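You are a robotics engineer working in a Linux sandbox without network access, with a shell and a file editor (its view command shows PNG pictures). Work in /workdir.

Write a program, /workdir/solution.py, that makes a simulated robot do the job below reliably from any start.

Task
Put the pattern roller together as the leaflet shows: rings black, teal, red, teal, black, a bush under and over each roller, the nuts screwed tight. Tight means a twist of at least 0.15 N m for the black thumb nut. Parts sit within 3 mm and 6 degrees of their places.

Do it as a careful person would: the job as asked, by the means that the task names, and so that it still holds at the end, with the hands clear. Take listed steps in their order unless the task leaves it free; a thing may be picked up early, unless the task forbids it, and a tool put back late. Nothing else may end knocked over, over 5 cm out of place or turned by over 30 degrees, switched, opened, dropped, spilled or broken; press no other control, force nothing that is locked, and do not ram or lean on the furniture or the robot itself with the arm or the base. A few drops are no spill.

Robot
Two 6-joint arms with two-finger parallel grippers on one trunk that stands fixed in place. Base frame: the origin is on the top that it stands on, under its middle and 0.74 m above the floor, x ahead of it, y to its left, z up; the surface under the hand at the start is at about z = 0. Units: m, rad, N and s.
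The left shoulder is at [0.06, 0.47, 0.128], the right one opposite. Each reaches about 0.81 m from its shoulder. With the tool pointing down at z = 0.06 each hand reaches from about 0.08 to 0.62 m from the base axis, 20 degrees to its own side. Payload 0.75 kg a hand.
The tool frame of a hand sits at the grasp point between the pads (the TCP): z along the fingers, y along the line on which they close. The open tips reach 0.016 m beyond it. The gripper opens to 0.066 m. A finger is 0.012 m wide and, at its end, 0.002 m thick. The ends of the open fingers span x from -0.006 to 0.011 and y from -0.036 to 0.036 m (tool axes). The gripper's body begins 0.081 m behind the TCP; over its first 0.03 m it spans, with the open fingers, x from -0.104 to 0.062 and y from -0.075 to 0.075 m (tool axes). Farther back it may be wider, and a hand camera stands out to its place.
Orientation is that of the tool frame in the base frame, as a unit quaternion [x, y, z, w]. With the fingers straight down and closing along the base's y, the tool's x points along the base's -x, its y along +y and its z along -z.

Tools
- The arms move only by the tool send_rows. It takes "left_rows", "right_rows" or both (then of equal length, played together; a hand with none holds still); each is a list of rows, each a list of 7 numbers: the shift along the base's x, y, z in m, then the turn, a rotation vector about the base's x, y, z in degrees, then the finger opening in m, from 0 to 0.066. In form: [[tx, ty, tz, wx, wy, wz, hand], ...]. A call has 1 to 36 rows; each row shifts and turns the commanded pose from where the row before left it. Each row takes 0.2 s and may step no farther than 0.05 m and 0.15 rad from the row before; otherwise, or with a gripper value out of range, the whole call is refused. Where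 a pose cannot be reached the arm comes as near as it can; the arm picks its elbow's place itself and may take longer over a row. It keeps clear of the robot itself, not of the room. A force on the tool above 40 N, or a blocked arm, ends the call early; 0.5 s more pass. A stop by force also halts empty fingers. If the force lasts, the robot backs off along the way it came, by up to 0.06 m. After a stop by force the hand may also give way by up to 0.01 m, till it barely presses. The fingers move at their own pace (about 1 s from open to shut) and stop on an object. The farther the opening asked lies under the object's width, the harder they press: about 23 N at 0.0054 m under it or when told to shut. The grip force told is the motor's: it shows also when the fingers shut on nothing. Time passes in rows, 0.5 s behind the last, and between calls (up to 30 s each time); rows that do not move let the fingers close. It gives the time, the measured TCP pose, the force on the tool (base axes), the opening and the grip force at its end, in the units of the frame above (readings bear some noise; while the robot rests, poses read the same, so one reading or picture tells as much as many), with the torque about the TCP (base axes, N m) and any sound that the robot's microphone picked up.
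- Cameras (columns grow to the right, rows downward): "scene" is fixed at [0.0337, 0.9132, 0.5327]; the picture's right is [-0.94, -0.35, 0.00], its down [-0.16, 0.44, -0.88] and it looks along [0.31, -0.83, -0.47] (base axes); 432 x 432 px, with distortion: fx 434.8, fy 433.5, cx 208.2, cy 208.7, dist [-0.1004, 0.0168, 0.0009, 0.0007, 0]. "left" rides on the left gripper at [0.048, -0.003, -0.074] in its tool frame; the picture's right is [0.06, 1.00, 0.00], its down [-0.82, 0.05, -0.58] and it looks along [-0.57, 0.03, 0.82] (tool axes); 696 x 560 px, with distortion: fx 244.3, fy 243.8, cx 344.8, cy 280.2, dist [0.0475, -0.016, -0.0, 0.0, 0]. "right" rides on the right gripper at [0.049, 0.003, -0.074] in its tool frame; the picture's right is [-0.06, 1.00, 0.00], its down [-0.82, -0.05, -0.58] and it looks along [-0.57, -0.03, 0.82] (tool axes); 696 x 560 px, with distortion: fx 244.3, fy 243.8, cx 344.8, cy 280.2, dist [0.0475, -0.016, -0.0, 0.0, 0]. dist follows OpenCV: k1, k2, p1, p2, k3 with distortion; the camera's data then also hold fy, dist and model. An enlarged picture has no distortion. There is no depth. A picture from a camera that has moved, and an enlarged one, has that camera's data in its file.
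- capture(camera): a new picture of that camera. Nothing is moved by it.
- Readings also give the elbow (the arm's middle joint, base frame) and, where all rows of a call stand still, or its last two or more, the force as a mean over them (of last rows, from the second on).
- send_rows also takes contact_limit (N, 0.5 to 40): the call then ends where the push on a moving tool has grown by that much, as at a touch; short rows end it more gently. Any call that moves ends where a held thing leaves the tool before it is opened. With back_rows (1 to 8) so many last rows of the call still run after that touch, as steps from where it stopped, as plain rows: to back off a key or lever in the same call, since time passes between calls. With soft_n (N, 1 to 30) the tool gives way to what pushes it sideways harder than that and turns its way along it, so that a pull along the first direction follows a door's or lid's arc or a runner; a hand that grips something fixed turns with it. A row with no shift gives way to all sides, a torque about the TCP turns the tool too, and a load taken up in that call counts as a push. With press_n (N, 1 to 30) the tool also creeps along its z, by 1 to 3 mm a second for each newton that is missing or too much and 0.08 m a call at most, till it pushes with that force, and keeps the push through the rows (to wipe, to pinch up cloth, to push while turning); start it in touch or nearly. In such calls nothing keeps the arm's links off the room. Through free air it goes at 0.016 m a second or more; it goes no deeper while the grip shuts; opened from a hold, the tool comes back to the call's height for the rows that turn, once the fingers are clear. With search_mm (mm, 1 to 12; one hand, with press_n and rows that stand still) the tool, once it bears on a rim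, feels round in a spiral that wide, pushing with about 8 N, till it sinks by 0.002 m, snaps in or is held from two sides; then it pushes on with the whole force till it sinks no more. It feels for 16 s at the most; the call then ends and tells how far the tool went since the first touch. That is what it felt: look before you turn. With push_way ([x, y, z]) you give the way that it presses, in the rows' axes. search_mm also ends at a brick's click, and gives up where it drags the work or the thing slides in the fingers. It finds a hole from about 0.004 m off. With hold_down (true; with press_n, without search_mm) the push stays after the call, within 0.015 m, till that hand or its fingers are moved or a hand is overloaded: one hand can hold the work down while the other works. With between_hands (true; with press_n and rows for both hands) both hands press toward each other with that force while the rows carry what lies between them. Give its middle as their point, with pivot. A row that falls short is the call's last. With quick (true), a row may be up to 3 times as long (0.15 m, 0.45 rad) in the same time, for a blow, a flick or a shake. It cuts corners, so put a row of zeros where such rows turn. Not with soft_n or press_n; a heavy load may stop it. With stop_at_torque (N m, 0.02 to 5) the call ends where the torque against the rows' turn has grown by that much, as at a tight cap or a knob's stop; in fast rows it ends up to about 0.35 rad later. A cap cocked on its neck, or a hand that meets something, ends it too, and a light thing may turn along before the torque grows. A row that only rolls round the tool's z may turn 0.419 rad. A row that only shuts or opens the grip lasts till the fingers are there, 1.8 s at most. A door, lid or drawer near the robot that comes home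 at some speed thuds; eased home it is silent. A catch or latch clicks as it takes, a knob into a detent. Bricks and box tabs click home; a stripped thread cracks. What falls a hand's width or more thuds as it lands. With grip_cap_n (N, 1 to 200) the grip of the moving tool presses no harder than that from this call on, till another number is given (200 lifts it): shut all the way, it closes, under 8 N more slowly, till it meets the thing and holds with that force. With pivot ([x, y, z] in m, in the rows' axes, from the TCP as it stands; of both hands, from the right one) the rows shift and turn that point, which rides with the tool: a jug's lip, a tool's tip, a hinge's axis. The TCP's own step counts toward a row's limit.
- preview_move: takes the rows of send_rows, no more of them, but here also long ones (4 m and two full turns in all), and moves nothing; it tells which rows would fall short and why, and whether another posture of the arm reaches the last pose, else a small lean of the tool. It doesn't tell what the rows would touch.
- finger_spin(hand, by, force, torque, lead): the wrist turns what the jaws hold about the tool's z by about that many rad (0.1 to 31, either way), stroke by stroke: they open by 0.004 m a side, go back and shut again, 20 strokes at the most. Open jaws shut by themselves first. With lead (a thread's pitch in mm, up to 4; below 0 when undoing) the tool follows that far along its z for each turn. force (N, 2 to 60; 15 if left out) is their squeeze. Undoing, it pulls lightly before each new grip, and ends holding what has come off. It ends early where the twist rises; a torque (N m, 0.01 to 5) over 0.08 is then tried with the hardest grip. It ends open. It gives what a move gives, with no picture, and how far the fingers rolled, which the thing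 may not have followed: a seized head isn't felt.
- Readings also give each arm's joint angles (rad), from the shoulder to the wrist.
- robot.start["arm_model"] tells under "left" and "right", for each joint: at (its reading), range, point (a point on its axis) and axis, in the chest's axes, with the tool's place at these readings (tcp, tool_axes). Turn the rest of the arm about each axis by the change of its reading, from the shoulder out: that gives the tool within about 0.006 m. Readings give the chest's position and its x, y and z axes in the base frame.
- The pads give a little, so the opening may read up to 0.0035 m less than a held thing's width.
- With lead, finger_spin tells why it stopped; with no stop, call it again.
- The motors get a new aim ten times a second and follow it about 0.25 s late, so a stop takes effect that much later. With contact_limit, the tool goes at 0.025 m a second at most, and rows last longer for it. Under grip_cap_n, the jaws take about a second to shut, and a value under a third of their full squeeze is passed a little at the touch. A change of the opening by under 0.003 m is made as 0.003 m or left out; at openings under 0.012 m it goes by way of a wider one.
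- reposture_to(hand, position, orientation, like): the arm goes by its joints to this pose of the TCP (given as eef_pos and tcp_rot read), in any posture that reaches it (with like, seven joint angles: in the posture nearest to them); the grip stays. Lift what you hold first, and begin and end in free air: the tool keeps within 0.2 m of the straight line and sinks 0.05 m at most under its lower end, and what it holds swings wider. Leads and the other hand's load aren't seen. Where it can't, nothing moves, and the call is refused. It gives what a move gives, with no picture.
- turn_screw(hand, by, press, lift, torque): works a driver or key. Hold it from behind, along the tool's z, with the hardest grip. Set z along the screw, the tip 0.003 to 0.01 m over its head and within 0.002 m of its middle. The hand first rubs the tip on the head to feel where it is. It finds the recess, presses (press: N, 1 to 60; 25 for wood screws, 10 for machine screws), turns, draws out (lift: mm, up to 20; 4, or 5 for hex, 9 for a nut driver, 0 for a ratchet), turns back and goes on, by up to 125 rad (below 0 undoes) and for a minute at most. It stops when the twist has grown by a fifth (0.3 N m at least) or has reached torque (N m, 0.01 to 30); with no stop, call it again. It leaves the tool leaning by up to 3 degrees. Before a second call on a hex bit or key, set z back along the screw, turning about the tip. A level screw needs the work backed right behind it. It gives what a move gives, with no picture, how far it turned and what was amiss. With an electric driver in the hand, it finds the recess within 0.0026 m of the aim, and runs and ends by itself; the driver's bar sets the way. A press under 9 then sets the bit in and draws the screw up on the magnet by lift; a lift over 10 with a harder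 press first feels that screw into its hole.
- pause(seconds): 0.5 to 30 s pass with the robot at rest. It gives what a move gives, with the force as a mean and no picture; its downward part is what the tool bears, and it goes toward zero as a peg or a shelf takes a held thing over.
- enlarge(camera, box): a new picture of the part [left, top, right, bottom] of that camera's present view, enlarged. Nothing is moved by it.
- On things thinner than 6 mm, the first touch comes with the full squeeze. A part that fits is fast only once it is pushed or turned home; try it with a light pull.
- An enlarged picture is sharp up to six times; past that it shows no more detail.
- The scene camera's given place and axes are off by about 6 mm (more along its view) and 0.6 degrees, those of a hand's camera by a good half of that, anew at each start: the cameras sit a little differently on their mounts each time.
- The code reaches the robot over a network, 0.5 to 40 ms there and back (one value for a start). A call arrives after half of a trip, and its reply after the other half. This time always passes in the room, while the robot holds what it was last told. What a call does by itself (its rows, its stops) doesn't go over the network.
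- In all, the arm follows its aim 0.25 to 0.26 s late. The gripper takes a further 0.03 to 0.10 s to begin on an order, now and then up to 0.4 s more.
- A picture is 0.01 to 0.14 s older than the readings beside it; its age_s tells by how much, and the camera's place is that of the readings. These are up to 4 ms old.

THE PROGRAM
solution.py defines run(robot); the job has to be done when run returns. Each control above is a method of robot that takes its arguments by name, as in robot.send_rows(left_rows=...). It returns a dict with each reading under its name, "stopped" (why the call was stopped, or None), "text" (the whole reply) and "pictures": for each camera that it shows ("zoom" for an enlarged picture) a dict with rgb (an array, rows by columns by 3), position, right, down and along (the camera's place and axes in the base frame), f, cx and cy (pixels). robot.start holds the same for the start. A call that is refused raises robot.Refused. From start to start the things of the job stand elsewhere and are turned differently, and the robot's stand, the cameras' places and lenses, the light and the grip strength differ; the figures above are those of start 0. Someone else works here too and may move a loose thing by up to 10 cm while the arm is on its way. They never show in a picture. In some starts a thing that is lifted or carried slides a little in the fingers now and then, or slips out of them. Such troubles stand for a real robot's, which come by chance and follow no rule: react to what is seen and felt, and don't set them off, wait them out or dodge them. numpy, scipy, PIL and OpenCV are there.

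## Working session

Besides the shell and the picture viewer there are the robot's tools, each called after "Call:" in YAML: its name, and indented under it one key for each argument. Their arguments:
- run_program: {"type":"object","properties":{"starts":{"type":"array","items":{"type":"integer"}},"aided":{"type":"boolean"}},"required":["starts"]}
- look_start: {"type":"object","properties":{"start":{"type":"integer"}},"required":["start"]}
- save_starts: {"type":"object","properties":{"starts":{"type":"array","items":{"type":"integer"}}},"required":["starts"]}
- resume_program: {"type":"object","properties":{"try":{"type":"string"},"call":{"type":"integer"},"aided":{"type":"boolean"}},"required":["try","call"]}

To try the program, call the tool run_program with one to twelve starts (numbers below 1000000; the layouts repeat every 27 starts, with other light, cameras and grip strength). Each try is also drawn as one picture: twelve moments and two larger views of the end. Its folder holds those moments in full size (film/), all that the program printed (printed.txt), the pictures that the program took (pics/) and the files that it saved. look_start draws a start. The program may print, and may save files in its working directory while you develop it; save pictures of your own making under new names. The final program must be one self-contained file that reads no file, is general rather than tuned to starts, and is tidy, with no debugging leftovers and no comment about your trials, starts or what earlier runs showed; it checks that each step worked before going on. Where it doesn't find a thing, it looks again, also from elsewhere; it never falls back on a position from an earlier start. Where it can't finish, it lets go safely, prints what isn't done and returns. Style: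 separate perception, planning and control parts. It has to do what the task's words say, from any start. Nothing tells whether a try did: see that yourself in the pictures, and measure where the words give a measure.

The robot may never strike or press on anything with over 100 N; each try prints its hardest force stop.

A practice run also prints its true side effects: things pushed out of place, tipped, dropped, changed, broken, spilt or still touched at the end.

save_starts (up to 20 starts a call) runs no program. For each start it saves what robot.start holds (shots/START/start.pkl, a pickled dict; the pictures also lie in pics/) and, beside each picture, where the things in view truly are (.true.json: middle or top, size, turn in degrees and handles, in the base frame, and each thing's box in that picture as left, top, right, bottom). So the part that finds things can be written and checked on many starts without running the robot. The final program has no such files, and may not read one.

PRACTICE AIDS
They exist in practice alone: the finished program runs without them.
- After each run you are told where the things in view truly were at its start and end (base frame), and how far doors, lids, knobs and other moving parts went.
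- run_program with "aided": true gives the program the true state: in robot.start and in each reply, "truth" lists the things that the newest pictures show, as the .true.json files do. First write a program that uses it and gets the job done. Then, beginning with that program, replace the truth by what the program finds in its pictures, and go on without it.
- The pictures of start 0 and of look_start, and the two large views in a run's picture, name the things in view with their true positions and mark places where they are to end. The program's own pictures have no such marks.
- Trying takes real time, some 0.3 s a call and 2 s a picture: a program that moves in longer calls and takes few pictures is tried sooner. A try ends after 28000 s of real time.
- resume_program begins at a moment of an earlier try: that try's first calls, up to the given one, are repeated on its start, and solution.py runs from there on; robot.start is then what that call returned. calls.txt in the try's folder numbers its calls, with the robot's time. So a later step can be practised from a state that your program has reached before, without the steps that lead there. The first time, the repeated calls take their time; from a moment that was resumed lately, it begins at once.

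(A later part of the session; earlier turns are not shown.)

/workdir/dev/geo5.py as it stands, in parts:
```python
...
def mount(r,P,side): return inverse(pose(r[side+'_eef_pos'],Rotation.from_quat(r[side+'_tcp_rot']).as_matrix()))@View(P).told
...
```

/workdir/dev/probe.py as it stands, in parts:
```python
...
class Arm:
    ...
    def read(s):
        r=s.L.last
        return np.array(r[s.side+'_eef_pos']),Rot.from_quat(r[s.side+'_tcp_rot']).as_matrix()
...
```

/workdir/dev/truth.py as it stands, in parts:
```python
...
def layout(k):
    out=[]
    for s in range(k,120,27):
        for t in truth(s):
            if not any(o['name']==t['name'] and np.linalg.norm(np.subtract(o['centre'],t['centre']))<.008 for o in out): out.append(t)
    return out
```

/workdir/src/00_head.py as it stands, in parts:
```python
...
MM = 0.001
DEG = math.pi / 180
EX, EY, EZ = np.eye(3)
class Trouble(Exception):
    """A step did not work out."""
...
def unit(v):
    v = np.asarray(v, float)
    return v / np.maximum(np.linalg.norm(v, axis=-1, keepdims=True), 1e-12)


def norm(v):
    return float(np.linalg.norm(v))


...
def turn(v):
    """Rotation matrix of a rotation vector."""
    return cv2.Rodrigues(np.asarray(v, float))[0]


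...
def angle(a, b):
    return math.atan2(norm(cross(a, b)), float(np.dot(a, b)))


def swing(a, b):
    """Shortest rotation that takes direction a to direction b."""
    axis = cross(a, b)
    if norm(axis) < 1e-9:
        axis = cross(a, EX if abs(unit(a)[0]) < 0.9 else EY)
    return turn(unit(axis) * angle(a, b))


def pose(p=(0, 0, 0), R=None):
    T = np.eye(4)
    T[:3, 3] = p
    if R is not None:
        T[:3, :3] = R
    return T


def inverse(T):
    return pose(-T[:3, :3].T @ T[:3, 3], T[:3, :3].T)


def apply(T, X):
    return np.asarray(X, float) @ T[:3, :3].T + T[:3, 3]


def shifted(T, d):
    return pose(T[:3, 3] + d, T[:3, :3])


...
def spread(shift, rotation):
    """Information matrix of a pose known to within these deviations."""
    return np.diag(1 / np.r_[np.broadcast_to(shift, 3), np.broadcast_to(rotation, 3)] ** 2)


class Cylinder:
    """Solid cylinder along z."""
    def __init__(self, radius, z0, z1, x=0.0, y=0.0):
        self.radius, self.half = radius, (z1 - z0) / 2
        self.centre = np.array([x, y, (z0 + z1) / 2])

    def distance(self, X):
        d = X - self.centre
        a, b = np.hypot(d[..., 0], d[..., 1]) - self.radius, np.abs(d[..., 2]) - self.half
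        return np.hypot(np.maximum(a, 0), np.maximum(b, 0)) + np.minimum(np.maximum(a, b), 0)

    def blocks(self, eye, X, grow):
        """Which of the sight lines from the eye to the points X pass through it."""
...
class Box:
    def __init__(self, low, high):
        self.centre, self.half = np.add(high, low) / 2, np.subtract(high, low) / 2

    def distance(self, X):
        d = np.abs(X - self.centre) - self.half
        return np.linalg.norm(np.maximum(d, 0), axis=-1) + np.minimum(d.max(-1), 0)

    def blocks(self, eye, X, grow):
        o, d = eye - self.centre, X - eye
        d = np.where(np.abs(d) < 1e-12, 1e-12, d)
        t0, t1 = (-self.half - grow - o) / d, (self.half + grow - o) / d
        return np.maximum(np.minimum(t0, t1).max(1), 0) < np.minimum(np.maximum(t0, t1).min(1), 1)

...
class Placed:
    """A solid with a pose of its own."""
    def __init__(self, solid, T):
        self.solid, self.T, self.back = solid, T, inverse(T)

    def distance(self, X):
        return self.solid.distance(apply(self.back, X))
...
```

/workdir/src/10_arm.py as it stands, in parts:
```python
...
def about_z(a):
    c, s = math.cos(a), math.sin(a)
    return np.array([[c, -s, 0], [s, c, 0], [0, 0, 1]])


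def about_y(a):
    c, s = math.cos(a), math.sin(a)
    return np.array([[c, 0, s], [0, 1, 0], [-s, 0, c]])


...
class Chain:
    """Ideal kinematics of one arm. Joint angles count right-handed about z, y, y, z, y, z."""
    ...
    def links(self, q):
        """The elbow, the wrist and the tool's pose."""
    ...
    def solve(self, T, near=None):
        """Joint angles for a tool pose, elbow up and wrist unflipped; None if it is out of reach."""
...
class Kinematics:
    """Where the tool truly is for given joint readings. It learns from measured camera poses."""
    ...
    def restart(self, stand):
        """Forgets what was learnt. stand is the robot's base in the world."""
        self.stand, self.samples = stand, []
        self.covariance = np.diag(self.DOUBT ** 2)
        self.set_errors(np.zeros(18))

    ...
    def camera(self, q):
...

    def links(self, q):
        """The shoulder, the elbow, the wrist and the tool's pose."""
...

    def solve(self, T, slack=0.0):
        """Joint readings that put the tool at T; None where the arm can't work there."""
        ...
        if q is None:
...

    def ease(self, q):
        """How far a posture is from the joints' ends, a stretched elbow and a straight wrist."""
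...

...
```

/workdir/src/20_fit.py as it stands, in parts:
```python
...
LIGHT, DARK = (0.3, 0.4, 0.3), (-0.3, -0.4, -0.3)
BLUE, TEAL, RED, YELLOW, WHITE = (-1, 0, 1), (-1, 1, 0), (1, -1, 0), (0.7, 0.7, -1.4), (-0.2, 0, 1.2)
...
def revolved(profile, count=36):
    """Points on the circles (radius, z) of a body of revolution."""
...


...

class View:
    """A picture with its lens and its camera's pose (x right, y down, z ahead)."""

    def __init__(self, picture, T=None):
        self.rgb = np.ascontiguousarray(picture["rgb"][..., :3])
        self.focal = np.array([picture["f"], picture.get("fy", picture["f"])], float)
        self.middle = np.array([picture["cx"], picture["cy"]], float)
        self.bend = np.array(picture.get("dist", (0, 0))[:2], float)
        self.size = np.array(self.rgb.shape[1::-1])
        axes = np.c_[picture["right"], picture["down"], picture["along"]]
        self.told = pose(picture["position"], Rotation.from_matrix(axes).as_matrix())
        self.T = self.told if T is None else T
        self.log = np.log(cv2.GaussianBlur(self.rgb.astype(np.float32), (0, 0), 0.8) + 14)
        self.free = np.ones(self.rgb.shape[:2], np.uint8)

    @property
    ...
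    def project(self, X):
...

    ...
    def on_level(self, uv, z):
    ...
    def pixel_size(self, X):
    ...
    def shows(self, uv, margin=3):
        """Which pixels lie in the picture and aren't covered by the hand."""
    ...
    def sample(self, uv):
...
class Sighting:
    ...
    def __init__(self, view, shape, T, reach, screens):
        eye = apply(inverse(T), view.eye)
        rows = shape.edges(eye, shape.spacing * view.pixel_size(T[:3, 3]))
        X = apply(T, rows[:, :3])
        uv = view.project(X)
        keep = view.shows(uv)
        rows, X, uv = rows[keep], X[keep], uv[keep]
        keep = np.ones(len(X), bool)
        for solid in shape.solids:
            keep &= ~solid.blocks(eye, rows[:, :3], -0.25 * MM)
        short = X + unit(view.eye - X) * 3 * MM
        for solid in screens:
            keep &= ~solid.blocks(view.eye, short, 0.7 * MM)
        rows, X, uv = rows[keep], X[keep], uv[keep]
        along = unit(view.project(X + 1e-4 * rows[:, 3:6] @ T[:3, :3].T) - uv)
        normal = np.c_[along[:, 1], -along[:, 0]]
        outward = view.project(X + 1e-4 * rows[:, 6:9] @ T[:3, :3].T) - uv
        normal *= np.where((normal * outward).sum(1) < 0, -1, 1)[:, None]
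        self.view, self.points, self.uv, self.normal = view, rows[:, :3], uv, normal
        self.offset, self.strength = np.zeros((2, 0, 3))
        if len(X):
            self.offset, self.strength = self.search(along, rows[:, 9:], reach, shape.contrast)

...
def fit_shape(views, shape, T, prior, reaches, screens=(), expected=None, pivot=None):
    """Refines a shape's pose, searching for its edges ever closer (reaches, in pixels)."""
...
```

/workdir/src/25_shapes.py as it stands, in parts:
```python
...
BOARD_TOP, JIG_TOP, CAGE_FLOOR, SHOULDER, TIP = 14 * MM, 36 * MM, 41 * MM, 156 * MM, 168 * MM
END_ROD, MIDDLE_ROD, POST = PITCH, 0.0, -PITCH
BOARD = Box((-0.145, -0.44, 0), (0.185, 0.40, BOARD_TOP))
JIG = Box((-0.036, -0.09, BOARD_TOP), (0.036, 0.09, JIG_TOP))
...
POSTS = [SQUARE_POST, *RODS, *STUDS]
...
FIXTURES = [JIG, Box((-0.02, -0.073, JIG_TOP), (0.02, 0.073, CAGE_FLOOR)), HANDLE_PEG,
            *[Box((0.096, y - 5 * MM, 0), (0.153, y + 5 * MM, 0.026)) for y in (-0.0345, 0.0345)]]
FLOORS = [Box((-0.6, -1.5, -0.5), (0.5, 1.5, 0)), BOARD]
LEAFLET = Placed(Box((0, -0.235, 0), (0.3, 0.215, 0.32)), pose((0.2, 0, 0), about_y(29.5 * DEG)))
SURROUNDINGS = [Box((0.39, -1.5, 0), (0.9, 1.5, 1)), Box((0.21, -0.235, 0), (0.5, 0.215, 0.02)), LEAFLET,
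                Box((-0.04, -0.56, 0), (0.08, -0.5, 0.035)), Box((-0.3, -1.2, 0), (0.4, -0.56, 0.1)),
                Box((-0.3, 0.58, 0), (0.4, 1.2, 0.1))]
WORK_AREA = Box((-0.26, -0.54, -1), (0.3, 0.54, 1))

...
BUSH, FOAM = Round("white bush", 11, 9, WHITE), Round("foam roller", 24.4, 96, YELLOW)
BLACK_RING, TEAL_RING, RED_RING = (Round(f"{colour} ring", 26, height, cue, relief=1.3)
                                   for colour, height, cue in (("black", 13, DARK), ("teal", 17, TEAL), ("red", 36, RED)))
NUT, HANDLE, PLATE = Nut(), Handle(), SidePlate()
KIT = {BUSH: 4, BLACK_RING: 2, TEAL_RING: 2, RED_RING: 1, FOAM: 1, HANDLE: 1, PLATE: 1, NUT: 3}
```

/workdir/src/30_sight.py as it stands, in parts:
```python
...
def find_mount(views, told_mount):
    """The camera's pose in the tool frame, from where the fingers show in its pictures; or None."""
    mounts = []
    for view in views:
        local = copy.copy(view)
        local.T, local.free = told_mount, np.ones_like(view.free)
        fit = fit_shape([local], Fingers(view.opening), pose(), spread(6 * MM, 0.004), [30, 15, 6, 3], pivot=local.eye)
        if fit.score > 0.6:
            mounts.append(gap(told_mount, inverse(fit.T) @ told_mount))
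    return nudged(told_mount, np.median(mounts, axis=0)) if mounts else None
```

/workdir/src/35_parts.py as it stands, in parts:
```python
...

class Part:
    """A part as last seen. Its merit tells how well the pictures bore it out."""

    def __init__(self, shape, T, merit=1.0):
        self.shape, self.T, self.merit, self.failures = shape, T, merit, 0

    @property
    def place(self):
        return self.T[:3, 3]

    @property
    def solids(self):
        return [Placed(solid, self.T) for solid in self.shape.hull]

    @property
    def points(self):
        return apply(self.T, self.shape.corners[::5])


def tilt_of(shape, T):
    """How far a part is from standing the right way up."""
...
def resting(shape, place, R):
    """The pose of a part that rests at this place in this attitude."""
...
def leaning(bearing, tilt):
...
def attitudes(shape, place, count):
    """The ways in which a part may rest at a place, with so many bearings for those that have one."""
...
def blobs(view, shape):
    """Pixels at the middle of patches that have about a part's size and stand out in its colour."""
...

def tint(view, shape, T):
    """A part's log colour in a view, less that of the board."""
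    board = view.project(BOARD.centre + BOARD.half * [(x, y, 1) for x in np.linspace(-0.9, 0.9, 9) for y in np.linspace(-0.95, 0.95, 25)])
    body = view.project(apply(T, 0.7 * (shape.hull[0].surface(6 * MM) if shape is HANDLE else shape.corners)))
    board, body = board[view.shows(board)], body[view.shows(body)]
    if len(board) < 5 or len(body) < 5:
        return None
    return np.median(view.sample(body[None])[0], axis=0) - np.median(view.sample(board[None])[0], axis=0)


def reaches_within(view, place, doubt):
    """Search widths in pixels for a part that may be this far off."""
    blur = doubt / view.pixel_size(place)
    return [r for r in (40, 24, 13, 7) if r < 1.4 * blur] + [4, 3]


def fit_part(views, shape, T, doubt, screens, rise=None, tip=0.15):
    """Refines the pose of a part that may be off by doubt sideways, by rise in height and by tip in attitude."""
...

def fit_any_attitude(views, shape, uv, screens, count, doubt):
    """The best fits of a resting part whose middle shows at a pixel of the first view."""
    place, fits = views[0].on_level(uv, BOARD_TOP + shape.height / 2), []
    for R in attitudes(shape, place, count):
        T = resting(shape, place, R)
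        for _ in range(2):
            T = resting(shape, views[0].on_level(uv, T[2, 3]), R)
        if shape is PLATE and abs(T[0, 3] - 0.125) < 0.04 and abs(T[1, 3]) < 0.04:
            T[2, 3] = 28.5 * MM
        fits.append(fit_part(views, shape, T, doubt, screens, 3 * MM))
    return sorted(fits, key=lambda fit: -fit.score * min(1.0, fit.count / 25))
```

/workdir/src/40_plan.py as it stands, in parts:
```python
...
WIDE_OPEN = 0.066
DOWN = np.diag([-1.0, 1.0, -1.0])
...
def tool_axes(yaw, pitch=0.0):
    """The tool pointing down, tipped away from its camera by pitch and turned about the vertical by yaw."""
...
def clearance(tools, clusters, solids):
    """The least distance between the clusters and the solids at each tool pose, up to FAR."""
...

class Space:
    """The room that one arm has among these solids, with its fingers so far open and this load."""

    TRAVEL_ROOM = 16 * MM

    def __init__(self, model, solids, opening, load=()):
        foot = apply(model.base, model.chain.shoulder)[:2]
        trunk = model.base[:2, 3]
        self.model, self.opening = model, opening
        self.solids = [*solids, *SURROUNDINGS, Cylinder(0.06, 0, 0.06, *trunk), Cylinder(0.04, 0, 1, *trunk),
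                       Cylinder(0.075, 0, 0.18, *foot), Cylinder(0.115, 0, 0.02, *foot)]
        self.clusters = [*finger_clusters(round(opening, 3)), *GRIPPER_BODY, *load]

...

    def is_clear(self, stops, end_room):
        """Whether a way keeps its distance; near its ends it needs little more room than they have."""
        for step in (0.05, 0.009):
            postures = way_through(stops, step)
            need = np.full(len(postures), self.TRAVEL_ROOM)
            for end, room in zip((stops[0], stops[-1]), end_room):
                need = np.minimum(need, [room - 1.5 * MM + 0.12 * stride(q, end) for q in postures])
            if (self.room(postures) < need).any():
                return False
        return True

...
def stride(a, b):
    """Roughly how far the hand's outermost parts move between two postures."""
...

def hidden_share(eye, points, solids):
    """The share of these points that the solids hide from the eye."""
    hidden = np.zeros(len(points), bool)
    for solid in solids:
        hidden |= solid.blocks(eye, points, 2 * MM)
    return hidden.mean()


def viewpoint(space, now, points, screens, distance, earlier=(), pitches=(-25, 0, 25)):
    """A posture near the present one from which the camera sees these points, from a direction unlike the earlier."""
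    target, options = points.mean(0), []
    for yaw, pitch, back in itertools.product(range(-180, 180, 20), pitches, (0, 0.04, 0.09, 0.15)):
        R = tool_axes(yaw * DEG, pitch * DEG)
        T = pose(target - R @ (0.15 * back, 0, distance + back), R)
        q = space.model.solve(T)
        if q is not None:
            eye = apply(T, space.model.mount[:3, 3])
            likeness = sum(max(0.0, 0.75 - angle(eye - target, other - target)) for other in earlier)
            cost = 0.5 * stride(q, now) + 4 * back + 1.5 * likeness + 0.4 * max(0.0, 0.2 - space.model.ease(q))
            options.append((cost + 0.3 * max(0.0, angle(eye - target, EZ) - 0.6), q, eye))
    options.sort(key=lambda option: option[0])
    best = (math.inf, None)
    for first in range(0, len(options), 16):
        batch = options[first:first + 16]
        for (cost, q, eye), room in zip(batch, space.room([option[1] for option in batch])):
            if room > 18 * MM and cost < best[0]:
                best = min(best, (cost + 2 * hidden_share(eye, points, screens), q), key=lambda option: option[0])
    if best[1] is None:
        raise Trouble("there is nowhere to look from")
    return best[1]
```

```bash
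cd /workdir && python3 - <<'E'
s=open('src/35_parts.py').read()
a=s.index('def tint('); b=s.index('def reaches_within')
s=s[:a]+'''def board_hue(view):
    """The board's hue in a view, as log red and log blue over log green."""
    spots = [(x, y, 1) for x in np.linspace(-0.9, 0.9, 11) for y in np.linspace(-0.95, 0.95, 27)]
    uv = view.project(BOARD.centre + BOARD.half * spots)
    uv = uv[view.shows(uv)]
    return hue(np.median(view.sample(uv[None])[0], axis=0)) if len(uv) > 4 else None


def hue(colour):
    return colour[[0, 2]] - colour[1]


def has_hue(view, uv, shape):
    """Whether the patch round a pixel could have a part's hue."""
    board = board_hue(view)
    if board is None:
        return True
    radius = 0.33 * shape.width / view.pixel_size(view.on_level(uv, BOARD_TOP))
    seen = hue(np.median(view.sample(uv + revolved([(radius, 0)], 12)[None, :, :2])[0], axis=0)) - board
    return norm(seen - HUES[shape.cue]) < min(norm(seen - other) for other in HUES.values()) + 0.12


'''+s[b:]
a=s.index('def fit_any_attitude')
s=s[:a]+'''def worth(fit):
    return fit.score * min(1.0, fit.count / 16)


def fit_any_attitude(view, shape, uv, screens, count, doubt):
    """The best fits of a resting part whose middle shows at a pixel."""
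    place, rough = view.on_level(uv, BOARD_TOP + shape.height / 2), []
    for R in attitudes(shape, place, count):
        T = resting(shape, place, R)
        for _ in range(2):
            T = resting(shape, view.on_level(uv, T[2, 3]), R)
        if shape is PLATE and norm((T[:3, 3] - PLATE_STORE)[:2]) < 0.04:
            T[2, 3] = PLATE_STORE[2]
        prior = spread((doubt, doubt, 2 * MM), 0.15)
        rough.append((T, fit_shape([view], shape, T, prior, reaches_within(view, T[:3, 3], doubt)[:2], screens)))
    rough.sort(key=lambda pair: -worth(pair[1]))
    fits = [fit_shape([view], shape, fit.T, spread((doubt, doubt, 2 * MM), 0.15), [5, 3], screens, T) for T, fit in rough[:8]]
    return sorted(fits, key=lambda fit: -worth(fit))


def is_at_rest(shape, T):
    above = T[2, 3] - resting(shape, T[:3, 3], T[:3, :3])[2, 3]
    return -7 * MM < above < (18 * MM if shape is PLATE else 9 * MM)


def fit_held(view, part, held, screens):
    """Refines the pose of a held part in the tool frame."""
    local, tool = copy.copy(view), view.T @ inverse(view.hand.model.mount)
    local.T = view.hand.model.mount
    prior = spread((2 * MM, 0.7 * MM, 2 * MM), (0.06, 0.12, 0.06))
    return fit_shape([local], part.shape, held, prior, reaches_within(local, held[:3, 3], 4 * MM), screens, pivot=PAD)


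class Scene:
    """The map of the parts: the loose ones, and those that are on the cage."""

    TRUSTED = 0.5

    def __init__(self):
        self.loose, self.mounted = [], []

    def solids(self, without=None):
        return FIXTURES + POSTS + [solid for part in self.loose + self.mounted if part is not without for solid in part.solids]

    def screens(self, view=None, without=None):
        """What may hide a thing from a camera."""
        parts = [part for part in self.loose + self.mounted if part is not without and part.merit > 0]
        return [JIG, LEAFLET, *POSTS, *(solid for part in parts for solid in part.solids), *(view.screens if view else ())]

    def trusted(self, shape):
        return sorted((part for part in self.loose if part.shape is shape and part.merit >= self.TRUSTED), key=lambda part: -part.merit)

    def lacking(self, shape, held=()):
        return KIT[shape] - len(self.trusted(shape)) - sum(part.shape is shape for part in [*self.mounted, *held])

    def review(self, view):
        """Stops trusting the parts that a view should show well and doesn't."""
        for part in self.loose:
            if part.merit > 0 and norm(part.place - view.eye) < 0.3 and view.shows(view.project(part.points), 10).mean() > 0.9:
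                screens = self.screens(view, part)
                if hidden_share(view.eye, part.points, screens) < 0.1:
                    if fit_part([view], part.shape, part.T, 5 * MM, screens).score < 0.3:
                        part.merit = 0.0

    def discover(self, view, shape, others=()):
        """Adds the parts of a shape that show in a view and aren't on the map, checked against other views."""
        for uv in blobs(view, shape):
            screens, place = self.screens(view), view.on_level(uv, BOARD_TOP + min(shape.height / 2, 0.02))
            if norm(place - view.eye) > 0.5 or hidden_share(view.eye, place[None], screens) or not has_hue(view, uv, shape):
                continue
            doubt = 9 * MM if shape in (FOAM, HANDLE, PLATE) else 4 * MM
            fits = [fit for fit in fit_any_attitude(view, shape, uv, screens, 4, doubt)[:3] if worth(fit) > 0.45]
            found = [self.confirm(Part(shape, fit.T, worth(fit)), others) for fit in fits if is_at_rest(shape, fit.T)]
            best = max(found, key=lambda part: part.merit, default=None)
            if best and best.merit >= self.TRUSTED and not any(
                    solid.distance(best.place) < 0.2 * shape.width for solid in self.screens(view)):
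                self.loose.append(best)

    def confirm(self, part, views):
        fits = []
        for view in sorted(views, key=lambda view: norm(part.place - view.eye))[:6]:
            screens = self.screens(view)
            if (len(fits) < 3 and view.shows(view.project(part.points)).mean() > 0.8
                    and norm(part.place - view.eye) < 0.5 and hidden_share(view.eye, part.points, screens) < 0.3):
                fits.append(fit_part([view], part.shape, part.T, 3 * MM, screens, tip=0.08))
        part.merit = (part.merit + max(map(worth, fits))) / 2 if fits else 0.9 * part.merit
        return part

    def tidy(self, held=()):
        """Forgets the lost parts of the kinds that are all found again."""
        self.loose = [part for part in self.loose if part.merit > 0 or self.lacking(part.shape, held) > 0]
'''
s=s.replace('''    local, tool = copy.copy(view), view.T @ inverse(view.hand.model.mount)
''','''    local = copy.copy(view)
''').replace("def fit_held(view, part, held, screens):","def fit_held(view, shape, held):").replace("fit_shape([local], part.shape, held, prior, reaches_within(local, held[:3, 3], 4 * MM), screens, pivot=PAD)","fit_shape([local], shape, held, prior, reaches_within(local, held[:3, 3], 4 * MM), pivot=PAD)")
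s=s.replace('''class Part:''','''HUES = {DARK: (-0.07, 0.14), WHITE: (-0.06, 0.1), TEAL: (-0.84, 0.07), RED: (0.72, 0), YELLOW: (0.09, -0.49), BLUE: (-0.41, 0.56)}
PAD = np.array([3, 0, 11]) * MM


class Part:''')
open('src/35_parts.py','w').write(s)
s=open('src/25_shapes.py').read()
s=s.replace('WORK_AREA =','PLATE_STORE = np.array([0.125, 0, 28.5 * MM])\nWORK_AREA =')
s=s.replace('KIT = {BUSH: 4, BLACK_RING: 2, TEAL_RING: 2, RED_RING: 1, FOAM: 1, HANDLE: 1, PLATE: 1, NUT: 3}','KIT = {FOAM: 1, RED_RING: 1, TEAL_RING: 2, PLATE: 1, HANDLE: 1, BLACK_RING: 2, BUSH: 4, NUT: 3}')
open('src/25_shapes.py','w').write(s)
s=open('src/20_fit.py').read()
s=s.replace('''        self.free = np.ones(self.rgb.shape[:2], np.uint8)
''','''        self.free, self.screens = np.ones(self.rgb.shape[:2], np.uint8), []
''')
s=s.replace('''        for solid in screens:
            keep &= ~solid.blocks(view.eye, short, 0.7 * MM)''','''        for solid in in_the_way(view.eye, X, screens):
            keep &= ~solid.blocks(view.eye, short, 0.7 * MM)''')
s=s.replace('''class View:''','''def in_the_way(eye, points, solids):
    """The solids that may stand between the eye and these points."""
    if not len(solids) or not len(points):
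        return []
    middle = points.mean(0)
    ray, hubs = middle - eye, np.array([solid.centre for solid in solids]) - eye
    along = np.clip(hubs @ ray / (ray @ ray), 0, 1)
    apart = np.linalg.norm(hubs - along[:, None] * ray, axis=1) - np.linalg.norm(points - middle, axis=1).max()
    return [solid for solid, distance in zip(solids, apart) if distance < solid.reach + 3 * MM]


def hidden(eye, points, solids):
    """Which of these points the solids hide from the eye."""
    found = np.zeros(len(points), bool)
    for solid in in_the_way(eye, points, solids):
        found |= solid.blocks(eye, points, 2 * MM)
    return found


class View:''')
open('src/20_fit.py','w').write(s)
s=open('src/00_head.py').read()
s=s.replace('''        self.centre = np.array([x, y, (z0 + z1) / 2])
''','''        self.centre, self.reach = np.array([x, y, (z0 + z1) / 2]), math.hypot(radius, self.half)
''').replace('''np.subtract(high, low) / 2
''','''np.subtract(high, low) / 2
        self.reach = norm(self.half)
''').replace('''solid, T, inverse(T)
''','''solid, T, inverse(T)
        self.centre, self.reach = apply(T, solid.centre), solid.reach
''')
s+='''

def rod_between(a, b, radius):
    return Placed(Cylinder(radius, -radius, norm(b - a) + radius), pose(a, swing(EZ, b - a)))
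'''
open('src/00_head.py','w').write(s)
import re
s=open('src/40_plan.py').read()
a=s.index('def hidden_share'); b=s.index('def viewpoint'); s=s[:a]+s[b:]
s=s.replace('hidden_share(eye, points, screens)','hidden(eye, points, screens).mean()')
a=s.index('        foot = apply(model.base'); b=s.index('        self.clusters =')
s=s[:a]+'''        self.model, self.opening = model, opening
        self.solids = [*solids, *SURROUNDINGS, *trunk_solids(model)]
'''+s[b:]
s=s.replace('class Space:','''def trunk_solids(model):
    """The robot's trunk and, last, the foot of this arm."""
    foot, trunk = apply(model.base, model.chain.shoulder)[:2], model.base[:2, 3]
    return [Cylinder(0.06, 0, 0.06, *trunk), Cylinder(0.04, 0, 1, *trunk), Cylinder(0.075, 0, 0.18, *foot), Cylinder(0.115, 0, 0.02, *foot)]


def arm_solids(model, q):
    shoulder, elbow, wrist, tool = model.links(q)
    return [rod_between(shoulder, elbow, 0.05), rod_between(elbow, wrist, 0.045), *trunk_solids(model)[2:],
            Placed(Box((-0.11, -0.08, -0.22), (0.07, 0.08, -0.06)), tool), Placed(Box((-0.03, -0.075, -0.06), (0.03, 0.075, 0.016)), tool)]


class Space:''')
s+='''

def survey_posture(space, now, spots, wanted, screens, lens):
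    """The posture from which the camera sees most of the wanted spots well, and which spots those are."""
    options = []
    for x, y, z, yaw, pitch in itertools.product((-0.15, -0.05, 0.06), np.arange(-0.42, 0.43, 0.12), (0.2, 0.25),
                                                 range(-180, 180, 45), (-20, 0)):
        T = pose((x, y, z), tool_axes(yaw * DEG, pitch * DEG))
        q = space.model.solve(T)
        if q is not None:
            lens.T = T @ space.model.mount
            sight = spots - lens.eye
            seen = (lens.shows(lens.project(spots), 30) & (sight @ lens.T[:3, 2] > 0.15)
                    & (np.linalg.norm(sight[:, :2], axis=1) < -0.85 * sight[:, 2]))
            options.append(((wanted * seen).sum() / (1 + 0.5 * stride(q, now)), q, lens.eye, seen))
    options.sort(key=lambda option: -option[0])
    best = (0, None, None)
    for gain, q, eye, seen in options:
        if gain <= best[0]:
            break
        if space.room([q])[0] > 25 * MM:
            clear = seen & ~hidden(eye, spots, screens)
            best = max(best, (gain * (wanted * clear).sum() / (wanted * seen).sum(), q, clear), key=lambda option: option[0])
    return best[1:]
'''
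open('src/40_plan.py','w').write(s)
s=open('src/35_parts.py').read()
s=re.sub(r'hidden_share\(view.eye, place\[None\], screens\)','hidden(view.eye, place[None], screens)[0]',s)
s=re.sub(r'hidden_share\((view.eye, part.points, screens)\)',r'hidden(\1).mean()',s)
open('src/35_parts.py','w').write(s)
E
cat > src/45_grasp.py <<'E'


# ======================================================================================
# Planning: how to hold a part, take it and put it down
# ======================================================================================

# held: the part's pose in the tool frame; width: between the pads
Hold = namedtuple("Hold", "held width cost")
# poses: the part's equivalent poses there, each with a cost; the rest are heights above them:
# hover to begin from, and entered, the highest at which it may be let go
Seat = namedtuple("Seat", "poses hover entered stud")
# back: how far off the hand begins its approach
Pick = namedtuple("Pick", "cost hold symmetry opening back")
# pose: the part's pose at the seat; release: how far above that it is let go
Put = namedtuple("Put", "cost pose release")

BEARINGS = [about_z(k * 15 * DEG) for k in range(24)]
UPSIDE_DOWN = about_y(math.pi)
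LET_GO = 9 * MM


def symmetries(shape):
    """The turns that leave a part as it is."""
    turns = [np.eye(3)] if shape is HANDLE else BEARINGS[::12] if shape is PLATE else BEARINGS
    return turns + [UPSIDE_DOWN @ R for R in turns if shape.reversible]


def hold_at(anchor, R, width, cost, pad=PAD):
    """The hold with the pads' middle at a point of the part, and the tool's axes R in the part's frame."""
    return Hold(inverse(pose(anchor - R @ pad, R)), width, cost)


def holds(shape):
    if shape is HANDLE:
        return [hold_at(-along * EY, about_y(roll * DEG) @ tool_axes(yaw * DEG, pitch * DEG), 26 * MM,
                        abs(roll) / 80 + abs(pitch) / 100 + 10 * (along - 0.05) + (yaw < 0), PAD - 3 * MM * EZ)
                for along, roll, pitch, yaw in itertools.product((0.05, 0.08), range(-80, 81, 20), range(-30, 46, 15), (90, -90))]
    if shape is PLATE:
        return [hold_at(along * EY, tool_axes(math.pi / 2, pitch * DEG), shape.width, abs(pitch - 15) / 100 + 20 * abs(along))
                for along, pitch in itertools.product((0, -0.012, 0.012), range(-45, 51, 5))]
    found = []
    for pitch in np.arange(-150, 151, 10) * DEG if shape is NUT else np.arange(-60, 71, 10) * DEG:
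        lowest = (5 * math.cos(pitch) + 5.5 * abs(math.sin(pitch)) + 1.5) * MM - shape.height / 2
        level = max(lowest, shape.height / 2 - 10 * MM - 0.1 * shape.height)
        if shape is NUT:
            level = lowest if abs(pitch) < 1 else -5 * MM
        found.append(hold_at(level * EZ, tool_axes(0, pitch), shape.width, 0.5 * abs(pitch - 5 * DEG)))
    return found


SPINNING_HOLD = hold_at(-3 * MM * EZ, DOWN, NUT.width, 0.0, PAD * (0, 1, 1))


def stud_seat(shape, stud, bottom):
    """The seat of a part whose underside ends at this level round a stud; the side plate's is round the middle one."""
    place = (0, stud, bottom + shape.height / 2)
    turns = [R for R in symmetries(shape) if R[2, 2] > 0 or shape is HANDLE]
    return Seat([(pose(place, R), 0.0) for R in turns], TIP + 6 * MM - bottom, max(0.0, SHOULDER - 14 * MM - bottom), stud)


def board_seat(shape, spot, tilts):
    poses = [(resting(shape, spot, R @ about_y(tilt * DEG)), cost) for tilt, cost in tilts for R in BEARINGS]
    return Seat(poses, 25 * MM, 0.0, None)


def strain(model, postures):
    return 3 * max(0.0, 0.22 - min(map(model.ease, postures)))


def plan_put(model, solids, hold, seat, now=None, slack=-0.04):
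    """The best way to bring a part so held to its seat, or None."""
    space, to_tool, options = Space(model, solids, min(WIDE_OPEN, hold.width + LET_GO)), inverse(hold.held), []
    rises = np.r_[seat.hover + 8 * MM, seat.hover, np.linspace(seat.entered, 0, 1 + math.ceil(seat.entered / 0.015))]
    for P, cost in seat.poses:
        T, postures = P @ to_tool, []
        for rise in rises if T[2, 2] < 0.2 else ():
            q = model.solve(shifted(T, rise * EZ), slack)
            if q is None or (postures and np.abs(q - postures[-1]).max() > 0.8):
                break
            postures.append(q)
        if len(postures) > 2:
            options.append((cost + strain(model, postures[:3]) + (0 if now is None else 0.2 * stride(now, postures[0])), P, postures))
    best = None
    for cost, P, postures in sorted(options, key=lambda option: option[0]):
        if best and cost >= best.cost:
            break
        room = space.room(postures, floors=False)
        needed = np.where(rises[:len(room)] > seat.entered, 6 * MM, np.where(rises[:len(room)] < seat.entered, 5 * MM, 0.5 * MM))
        needed[-1] = 0.5 * MM if len(room) == len(rises) and room[-2] > 5 * MM else needed[-1]
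        clear = int(np.cumprod((room > needed) & (space.headroom(postures) > 0.5 * MM)).sum())
        if clear > 2:
            put = Put(cost + 8 * rises[clear - 1] + 40 * max(0.0, 12 * MM - room[:2].min()), P, rises[clear - 1])
            best = put if best is None or put.cost < best.cost else best
    return best


def lift_of(part):
    """How far a part has to be lifted straight up."""
    return 55 * MM if part.shape is HANDLE and tilt_of(HANDLE, part.T) < 8 * DEG else 18 * MM


def plan_pick(model, solids, part, hold, now):
    """The best way to take a part with this hold, or None. The solids include the part."""
    to_tool, options = inverse(hold.held), []
    for S in symmetries(part.shape):
        T = part.T @ pose(R=S) @ to_tool
        postures = [model.solve(shifted(T, way), -0.02) for way in (0, lift_of(part) * EZ, -0.04 * T[:3, 2])] if T[2, 2] < -0.3 else [None]
        if all(q is not None and np.abs(q - postures[0]).max() < 0.8 for q in postures):
            options.append((strain(model, postures) + 0.1 * stride(now, postures[0]) + 0.3 * abs(T[2, 1]), S, T, postures[0]))
    best = None
    for play in (13 * MM, 8 * MM) if options else ():
        space = Space(model, solids, min(WIDE_OPEN, hold.width + play))
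        grasps = [option[3] for option in options]
        rooms, headrooms = space.room(grasps, floors=False), space.headroom(grasps)
        for (cost, S, T, _), room, headroom in sorted(zip(options, rooms, headrooms), key=lambda row: row[0][0] - 150 * min(row[1], 6 * MM)):
            cost += 150 * (6 * MM - min(room, 6 * MM))
            if room < 1.5 * MM or headroom < 0.5 * MM or (best and cost >= best.cost):
                continue
            backs = np.arange(1, 11) * 7.5 * MM
            way = list(itertools.takewhile(lambda q: q is not None, (model.solve(shifted(T, -back * T[:3, 2])) for back in backs)))
            along = space.room(way, floors=False)
            free = np.flatnonzero((along > 10 * MM) & (backs[:len(way)] > 20 * MM))
            if len(free) and along[:free[0] + 1].min() > 1.5 * MM:
                cost += 150 * max(0.0, min(room, 6 * MM) - along[:free[0] + 1].min())
                pick = Pick(cost, hold, pose(R=S), space.opening, backs[free[0]])
                best = pick if best is None or pick.cost < best.cost else best
    return best


def plan_transfer(model, scene, others, part, seat, now, choice=None):
    """The best pick after which this arm can bring the part to its seat, with the cost of both; or None."""
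    with_part, without = scene.solids() + others, scene.solids(part) + others
    best = None
    for hold in sorted(choice or holds(part.shape), key=lambda hold: hold.cost):
        if best and hold.cost >= best.cost:
            break
        pick = plan_pick(model, with_part, part, hold, now)
        put = plan_put(model, without, hold, seat) if pick and not (best and pick.cost + hold.cost >= best.cost) else None
        if put and (best is None or pick.cost + hold.cost + put.cost < best.cost):
            best = pick._replace(cost=pick.cost + hold.cost + put.cost)
    return best


def free_spots(scene, part, models):
    """Places on the board with room for a part and the fingers, those first that all these arms reach with ease."""
    spots = np.array([(x, y, 0.03) for x in np.arange(-0.12, 0.16, 0.02) for y in np.arange(-0.4, 0.37, 0.02)])
    room = np.min([solid.distance(spots) for solid in scene.solids(part)], axis=0) - part.shape.width / 2
    tall = np.min([solid.distance(spots + 0.1 * EZ) for solid in scene.solids(part)], axis=0)
    stretch = np.max([np.linalg.norm((spots - apply(model.base, model.chain.shoulder))[:, :2], axis=1) for model in models], axis=0)
    cost = 10 * np.abs(stretch - 0.45) + 20 * np.maximum(0, 0.05 - room) + 15 * np.maximum(0, 0.11 - tall)
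    found = []
    for k in np.argsort(cost):
        if room[k] > 22 * MM and len(found) < 8 and all(norm(spots[k] - spot) > 0.035 for spot in found):
            found.append(spots[k])
    return found


def inspection_posture(space, T, stud, load):
    """A posture near the tool pose T from which the camera sees a stud beside the held part."""
    tip = np.array([(0, stud, z) for z in (SHOULDER + 4 * MM, TIP)])
    camera_side = unit((T[:3, :3] @ space.model.mount[:3, 3]) * (1, 1, 0))
    options = []
    for back, up in itertools.product(np.arange(0, 0.07, 0.01), (0.006, 0.018, 0.03, 0.045)):
        there = shifted(T, up * EZ - back * camera_side)
        q = space.model.solve(there, 0.02)
        if q is not None:
            eye = apply(there, space.model.mount[:3, 3])
            covered = max(Placed(solid, there).blocks(eye, tip, 5 * MM).mean() for solid in load)
            options.append((math.hypot(back, up) + 0.2 * covered, q))
    options.sort(key=lambda option: option[0])
    for _, q in options:
        if space.room([q])[0] > 8 * MM:
            return q
    raise Trouble("there is no room to look at the stud")
E
python3 - <<'E'
s=open('/workdir/src/40_plan.py').read()
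s=s.replace('''    def is_clear(''','''    def headroom(self, postures):
        """How far the fingertips stay above the board and the table; the rest of the hand has to stay 5 mm higher."""
        tools = [self.model.tool(q) for q in postures]
        return np.minimum(clearance(tools, self.clusters[:2], FLOORS), clearance(tools, self.clusters[2:], FLOORS) - 5 * MM)

    def is_clear(''')
open('/workdir/src/40_plan.py','w').write(s)
E
cat > dev/offline.py <<'E'
import sys; sys.path.insert(0,'/workdir/dev')
from lab import *
from truth import layout
NM={'white bush':BUSH,'red leaf ring':RED_RING,'black thumb nut':NUT,'foam feed roller':FOAM,'black stripe ring':BLACK_RING,'teal dot ring':TEAL_RING,'roller handle':HANDLE,'blue side plate':PLATE}
def models():
    s=pickle.load(open('/workdir/shots/0/start.pkl','rb')); out={}
    for side in('left','right'):
        C=Chain(s['arm_model'][side],np.array(s['chest position'])); T=pose(s[side+'_eef_pos'],Rotation.from_quat(s[side+'_tcp_rot']).as_matrix())
        m=Kinematics(C,inverse(T)@View(s['pictures'][side]).told); m.restart(pose([-.33,-.04,0])); out[side]=m
    return out
def scene_of(k,rng=np.random.default_rng(0)):
    S=Scene(); off=np.array([.344,.026,0]) if k==8 else np.array([.33,.04,0])
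    for t in layout(k):
        if t['name'] not in NM: continue
        sh=NM[t['name']]; c=np.array(t['centre'])-off; tl=t['tilt']
        if sh is HANDLE:
            R=about_z((t['yaw']+90)*DEG)@(about_y(77*DEG) if tl>60 else turn(tl*DEG*EX)); T=pose(c+R@[0,.061,0],R)
        elif tl<3 or tl>177: T=pose(c)
        else:
            b=np.abs(c[:2]-BOARD.centre[:2])-BOARD.half[:2]; o=np.sign(c[:2]-BOARD.centre[:2])*(b==b.max())
            T=pose(c,leaning(math.atan2(o[1],o[0]) if tl<70 else rng.uniform(0,6.28),tl))
        S.loose.append(Part(sh,T))
    return S
STEPS=[(BUSH,END_ROD,41),(BUSH,MIDDLE_ROD,41),(BLACK_RING,END_ROD,50),(TEAL_RING,END_ROD,63),(RED_RING,END_ROD,80),(TEAL_RING,END_ROD,116),(BLACK_RING,END_ROD,133),(FOAM,MIDDLE_ROD,50),(BUSH,END_ROD,146),(BUSH,MIDDLE_ROD,146),(HANDLE,POST,41),(PLATE,0,156)]
if __name__=='__main__':
  M=models(); park={s:M[s].solve(pose([-.08,.42*(1 if s=='left' else -1.1),.27],tool_axes(0))) for s in M}
  for k in map(int,sys.argv[1:]):
    S=scene_of(k); out=''; t0=time.time()
    for sh,stud,b in STEPS:
        seat=stud_seat(sh,stud,b*MM); best=None
        for part in S.trusted(sh):
            for s,m in M.items():
                o='left' if s=='right' else 'right'; oth=arm_solids(M[o],park[o])
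                p=plan_transfer(m,S,oth,part,seat,park[s])
                if p and (best is None or p.cost<best[0].cost): best=(p,part,s,plan_put(m,S.solids(part)+oth,p.hold,seat))
        if best is None: out+=' '+sh.name.upper()+'!!'; part=S.trusted(sh)[0] if S.trusted(sh) else None
        else:
            p,part,s,put=best; a=inverse(p.hold.held)[:3,2]; out+=' %s%s%.0f/%.1f/%.0f'%(sh.name[0],s[0].upper(),math.copysign(angle(a,-EZ),-p.hold.held[0,2])/DEG,p.cost,put.release*1e3)
        if part: S.loose.remove(part); part.T=seat.poses[0][0]; S.mounted.append(part)
    print(k,out,'%.0fs'%(time.time()-t0),flush=True)
E
python3 dev/offline.py 0 1 7 8 9 10
```

```text
0  wL40/0.4/0 wL40/0.4/0 bL30/0.3/0 tL30/0.3/0 rL10/0.2/0 tL10/0.1/0 bL10/0.1/0 fR30/0.3/0 wL-0/0.1/0 wR30/0.3/0 hR-0/0.1/0 sL15/0.1/0 8s
1  wL40/0.4/0 wL40/0.4/0 bL30/0.3/0 tL30/0.3/0 rL10/0.2/0 tL10/0.2/0 bL-0/0.1/0 fR30/0.3/0 wL10/0.1/0 wL40/0.5/0 hR-0/0.1/0 sL15/0.1/0 7s
7  wL40/0.4/0 wL40/0.4/0 bL30/0.3/0 tL30/0.3/0 rL-0/0.1/0 tL10/0.2/0 bL-0/0.2/0 fR30/0.3/0 wL-20/0.3/0 WHITE BUSH!! hR-0/0.1/0 sL15/0.1/0 8s
8  wL40/0.4/0 wL40/0.4/0 bL30/0.3/0 tL30/0.3/0 rL10/0.2/0 tL10/0.2/0 bL10/0.2/0 fR30/0.3/0 wL10/0.1/0 WHITE BUSH!! hR20/0.7/0 sL15/0.1/0 8s
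9  wL40/0.4/0 wL40/0.4/0 bL30/0.3/0 tL30/0.3/0 rL10/0.1/0 tL-10/0.3/0 bL10/0.1/0 fR30/0.3/0 wL-0/0.1/0 wL-0/0.1/0 hR80/1.2/0 sL15/0.1/0 8s
10  wL40/0.4/0 wL40/0.4/0 bL30/0.3/0 tL30/0.3/0 rL10/0.1/0 tL10/0.2/0 bL10/0.1/0 fR30/0.3/0 wL10/0.1/0 wR30/0.3/0 hR-0/0.2/0 sL15/0.1/0 8s
```

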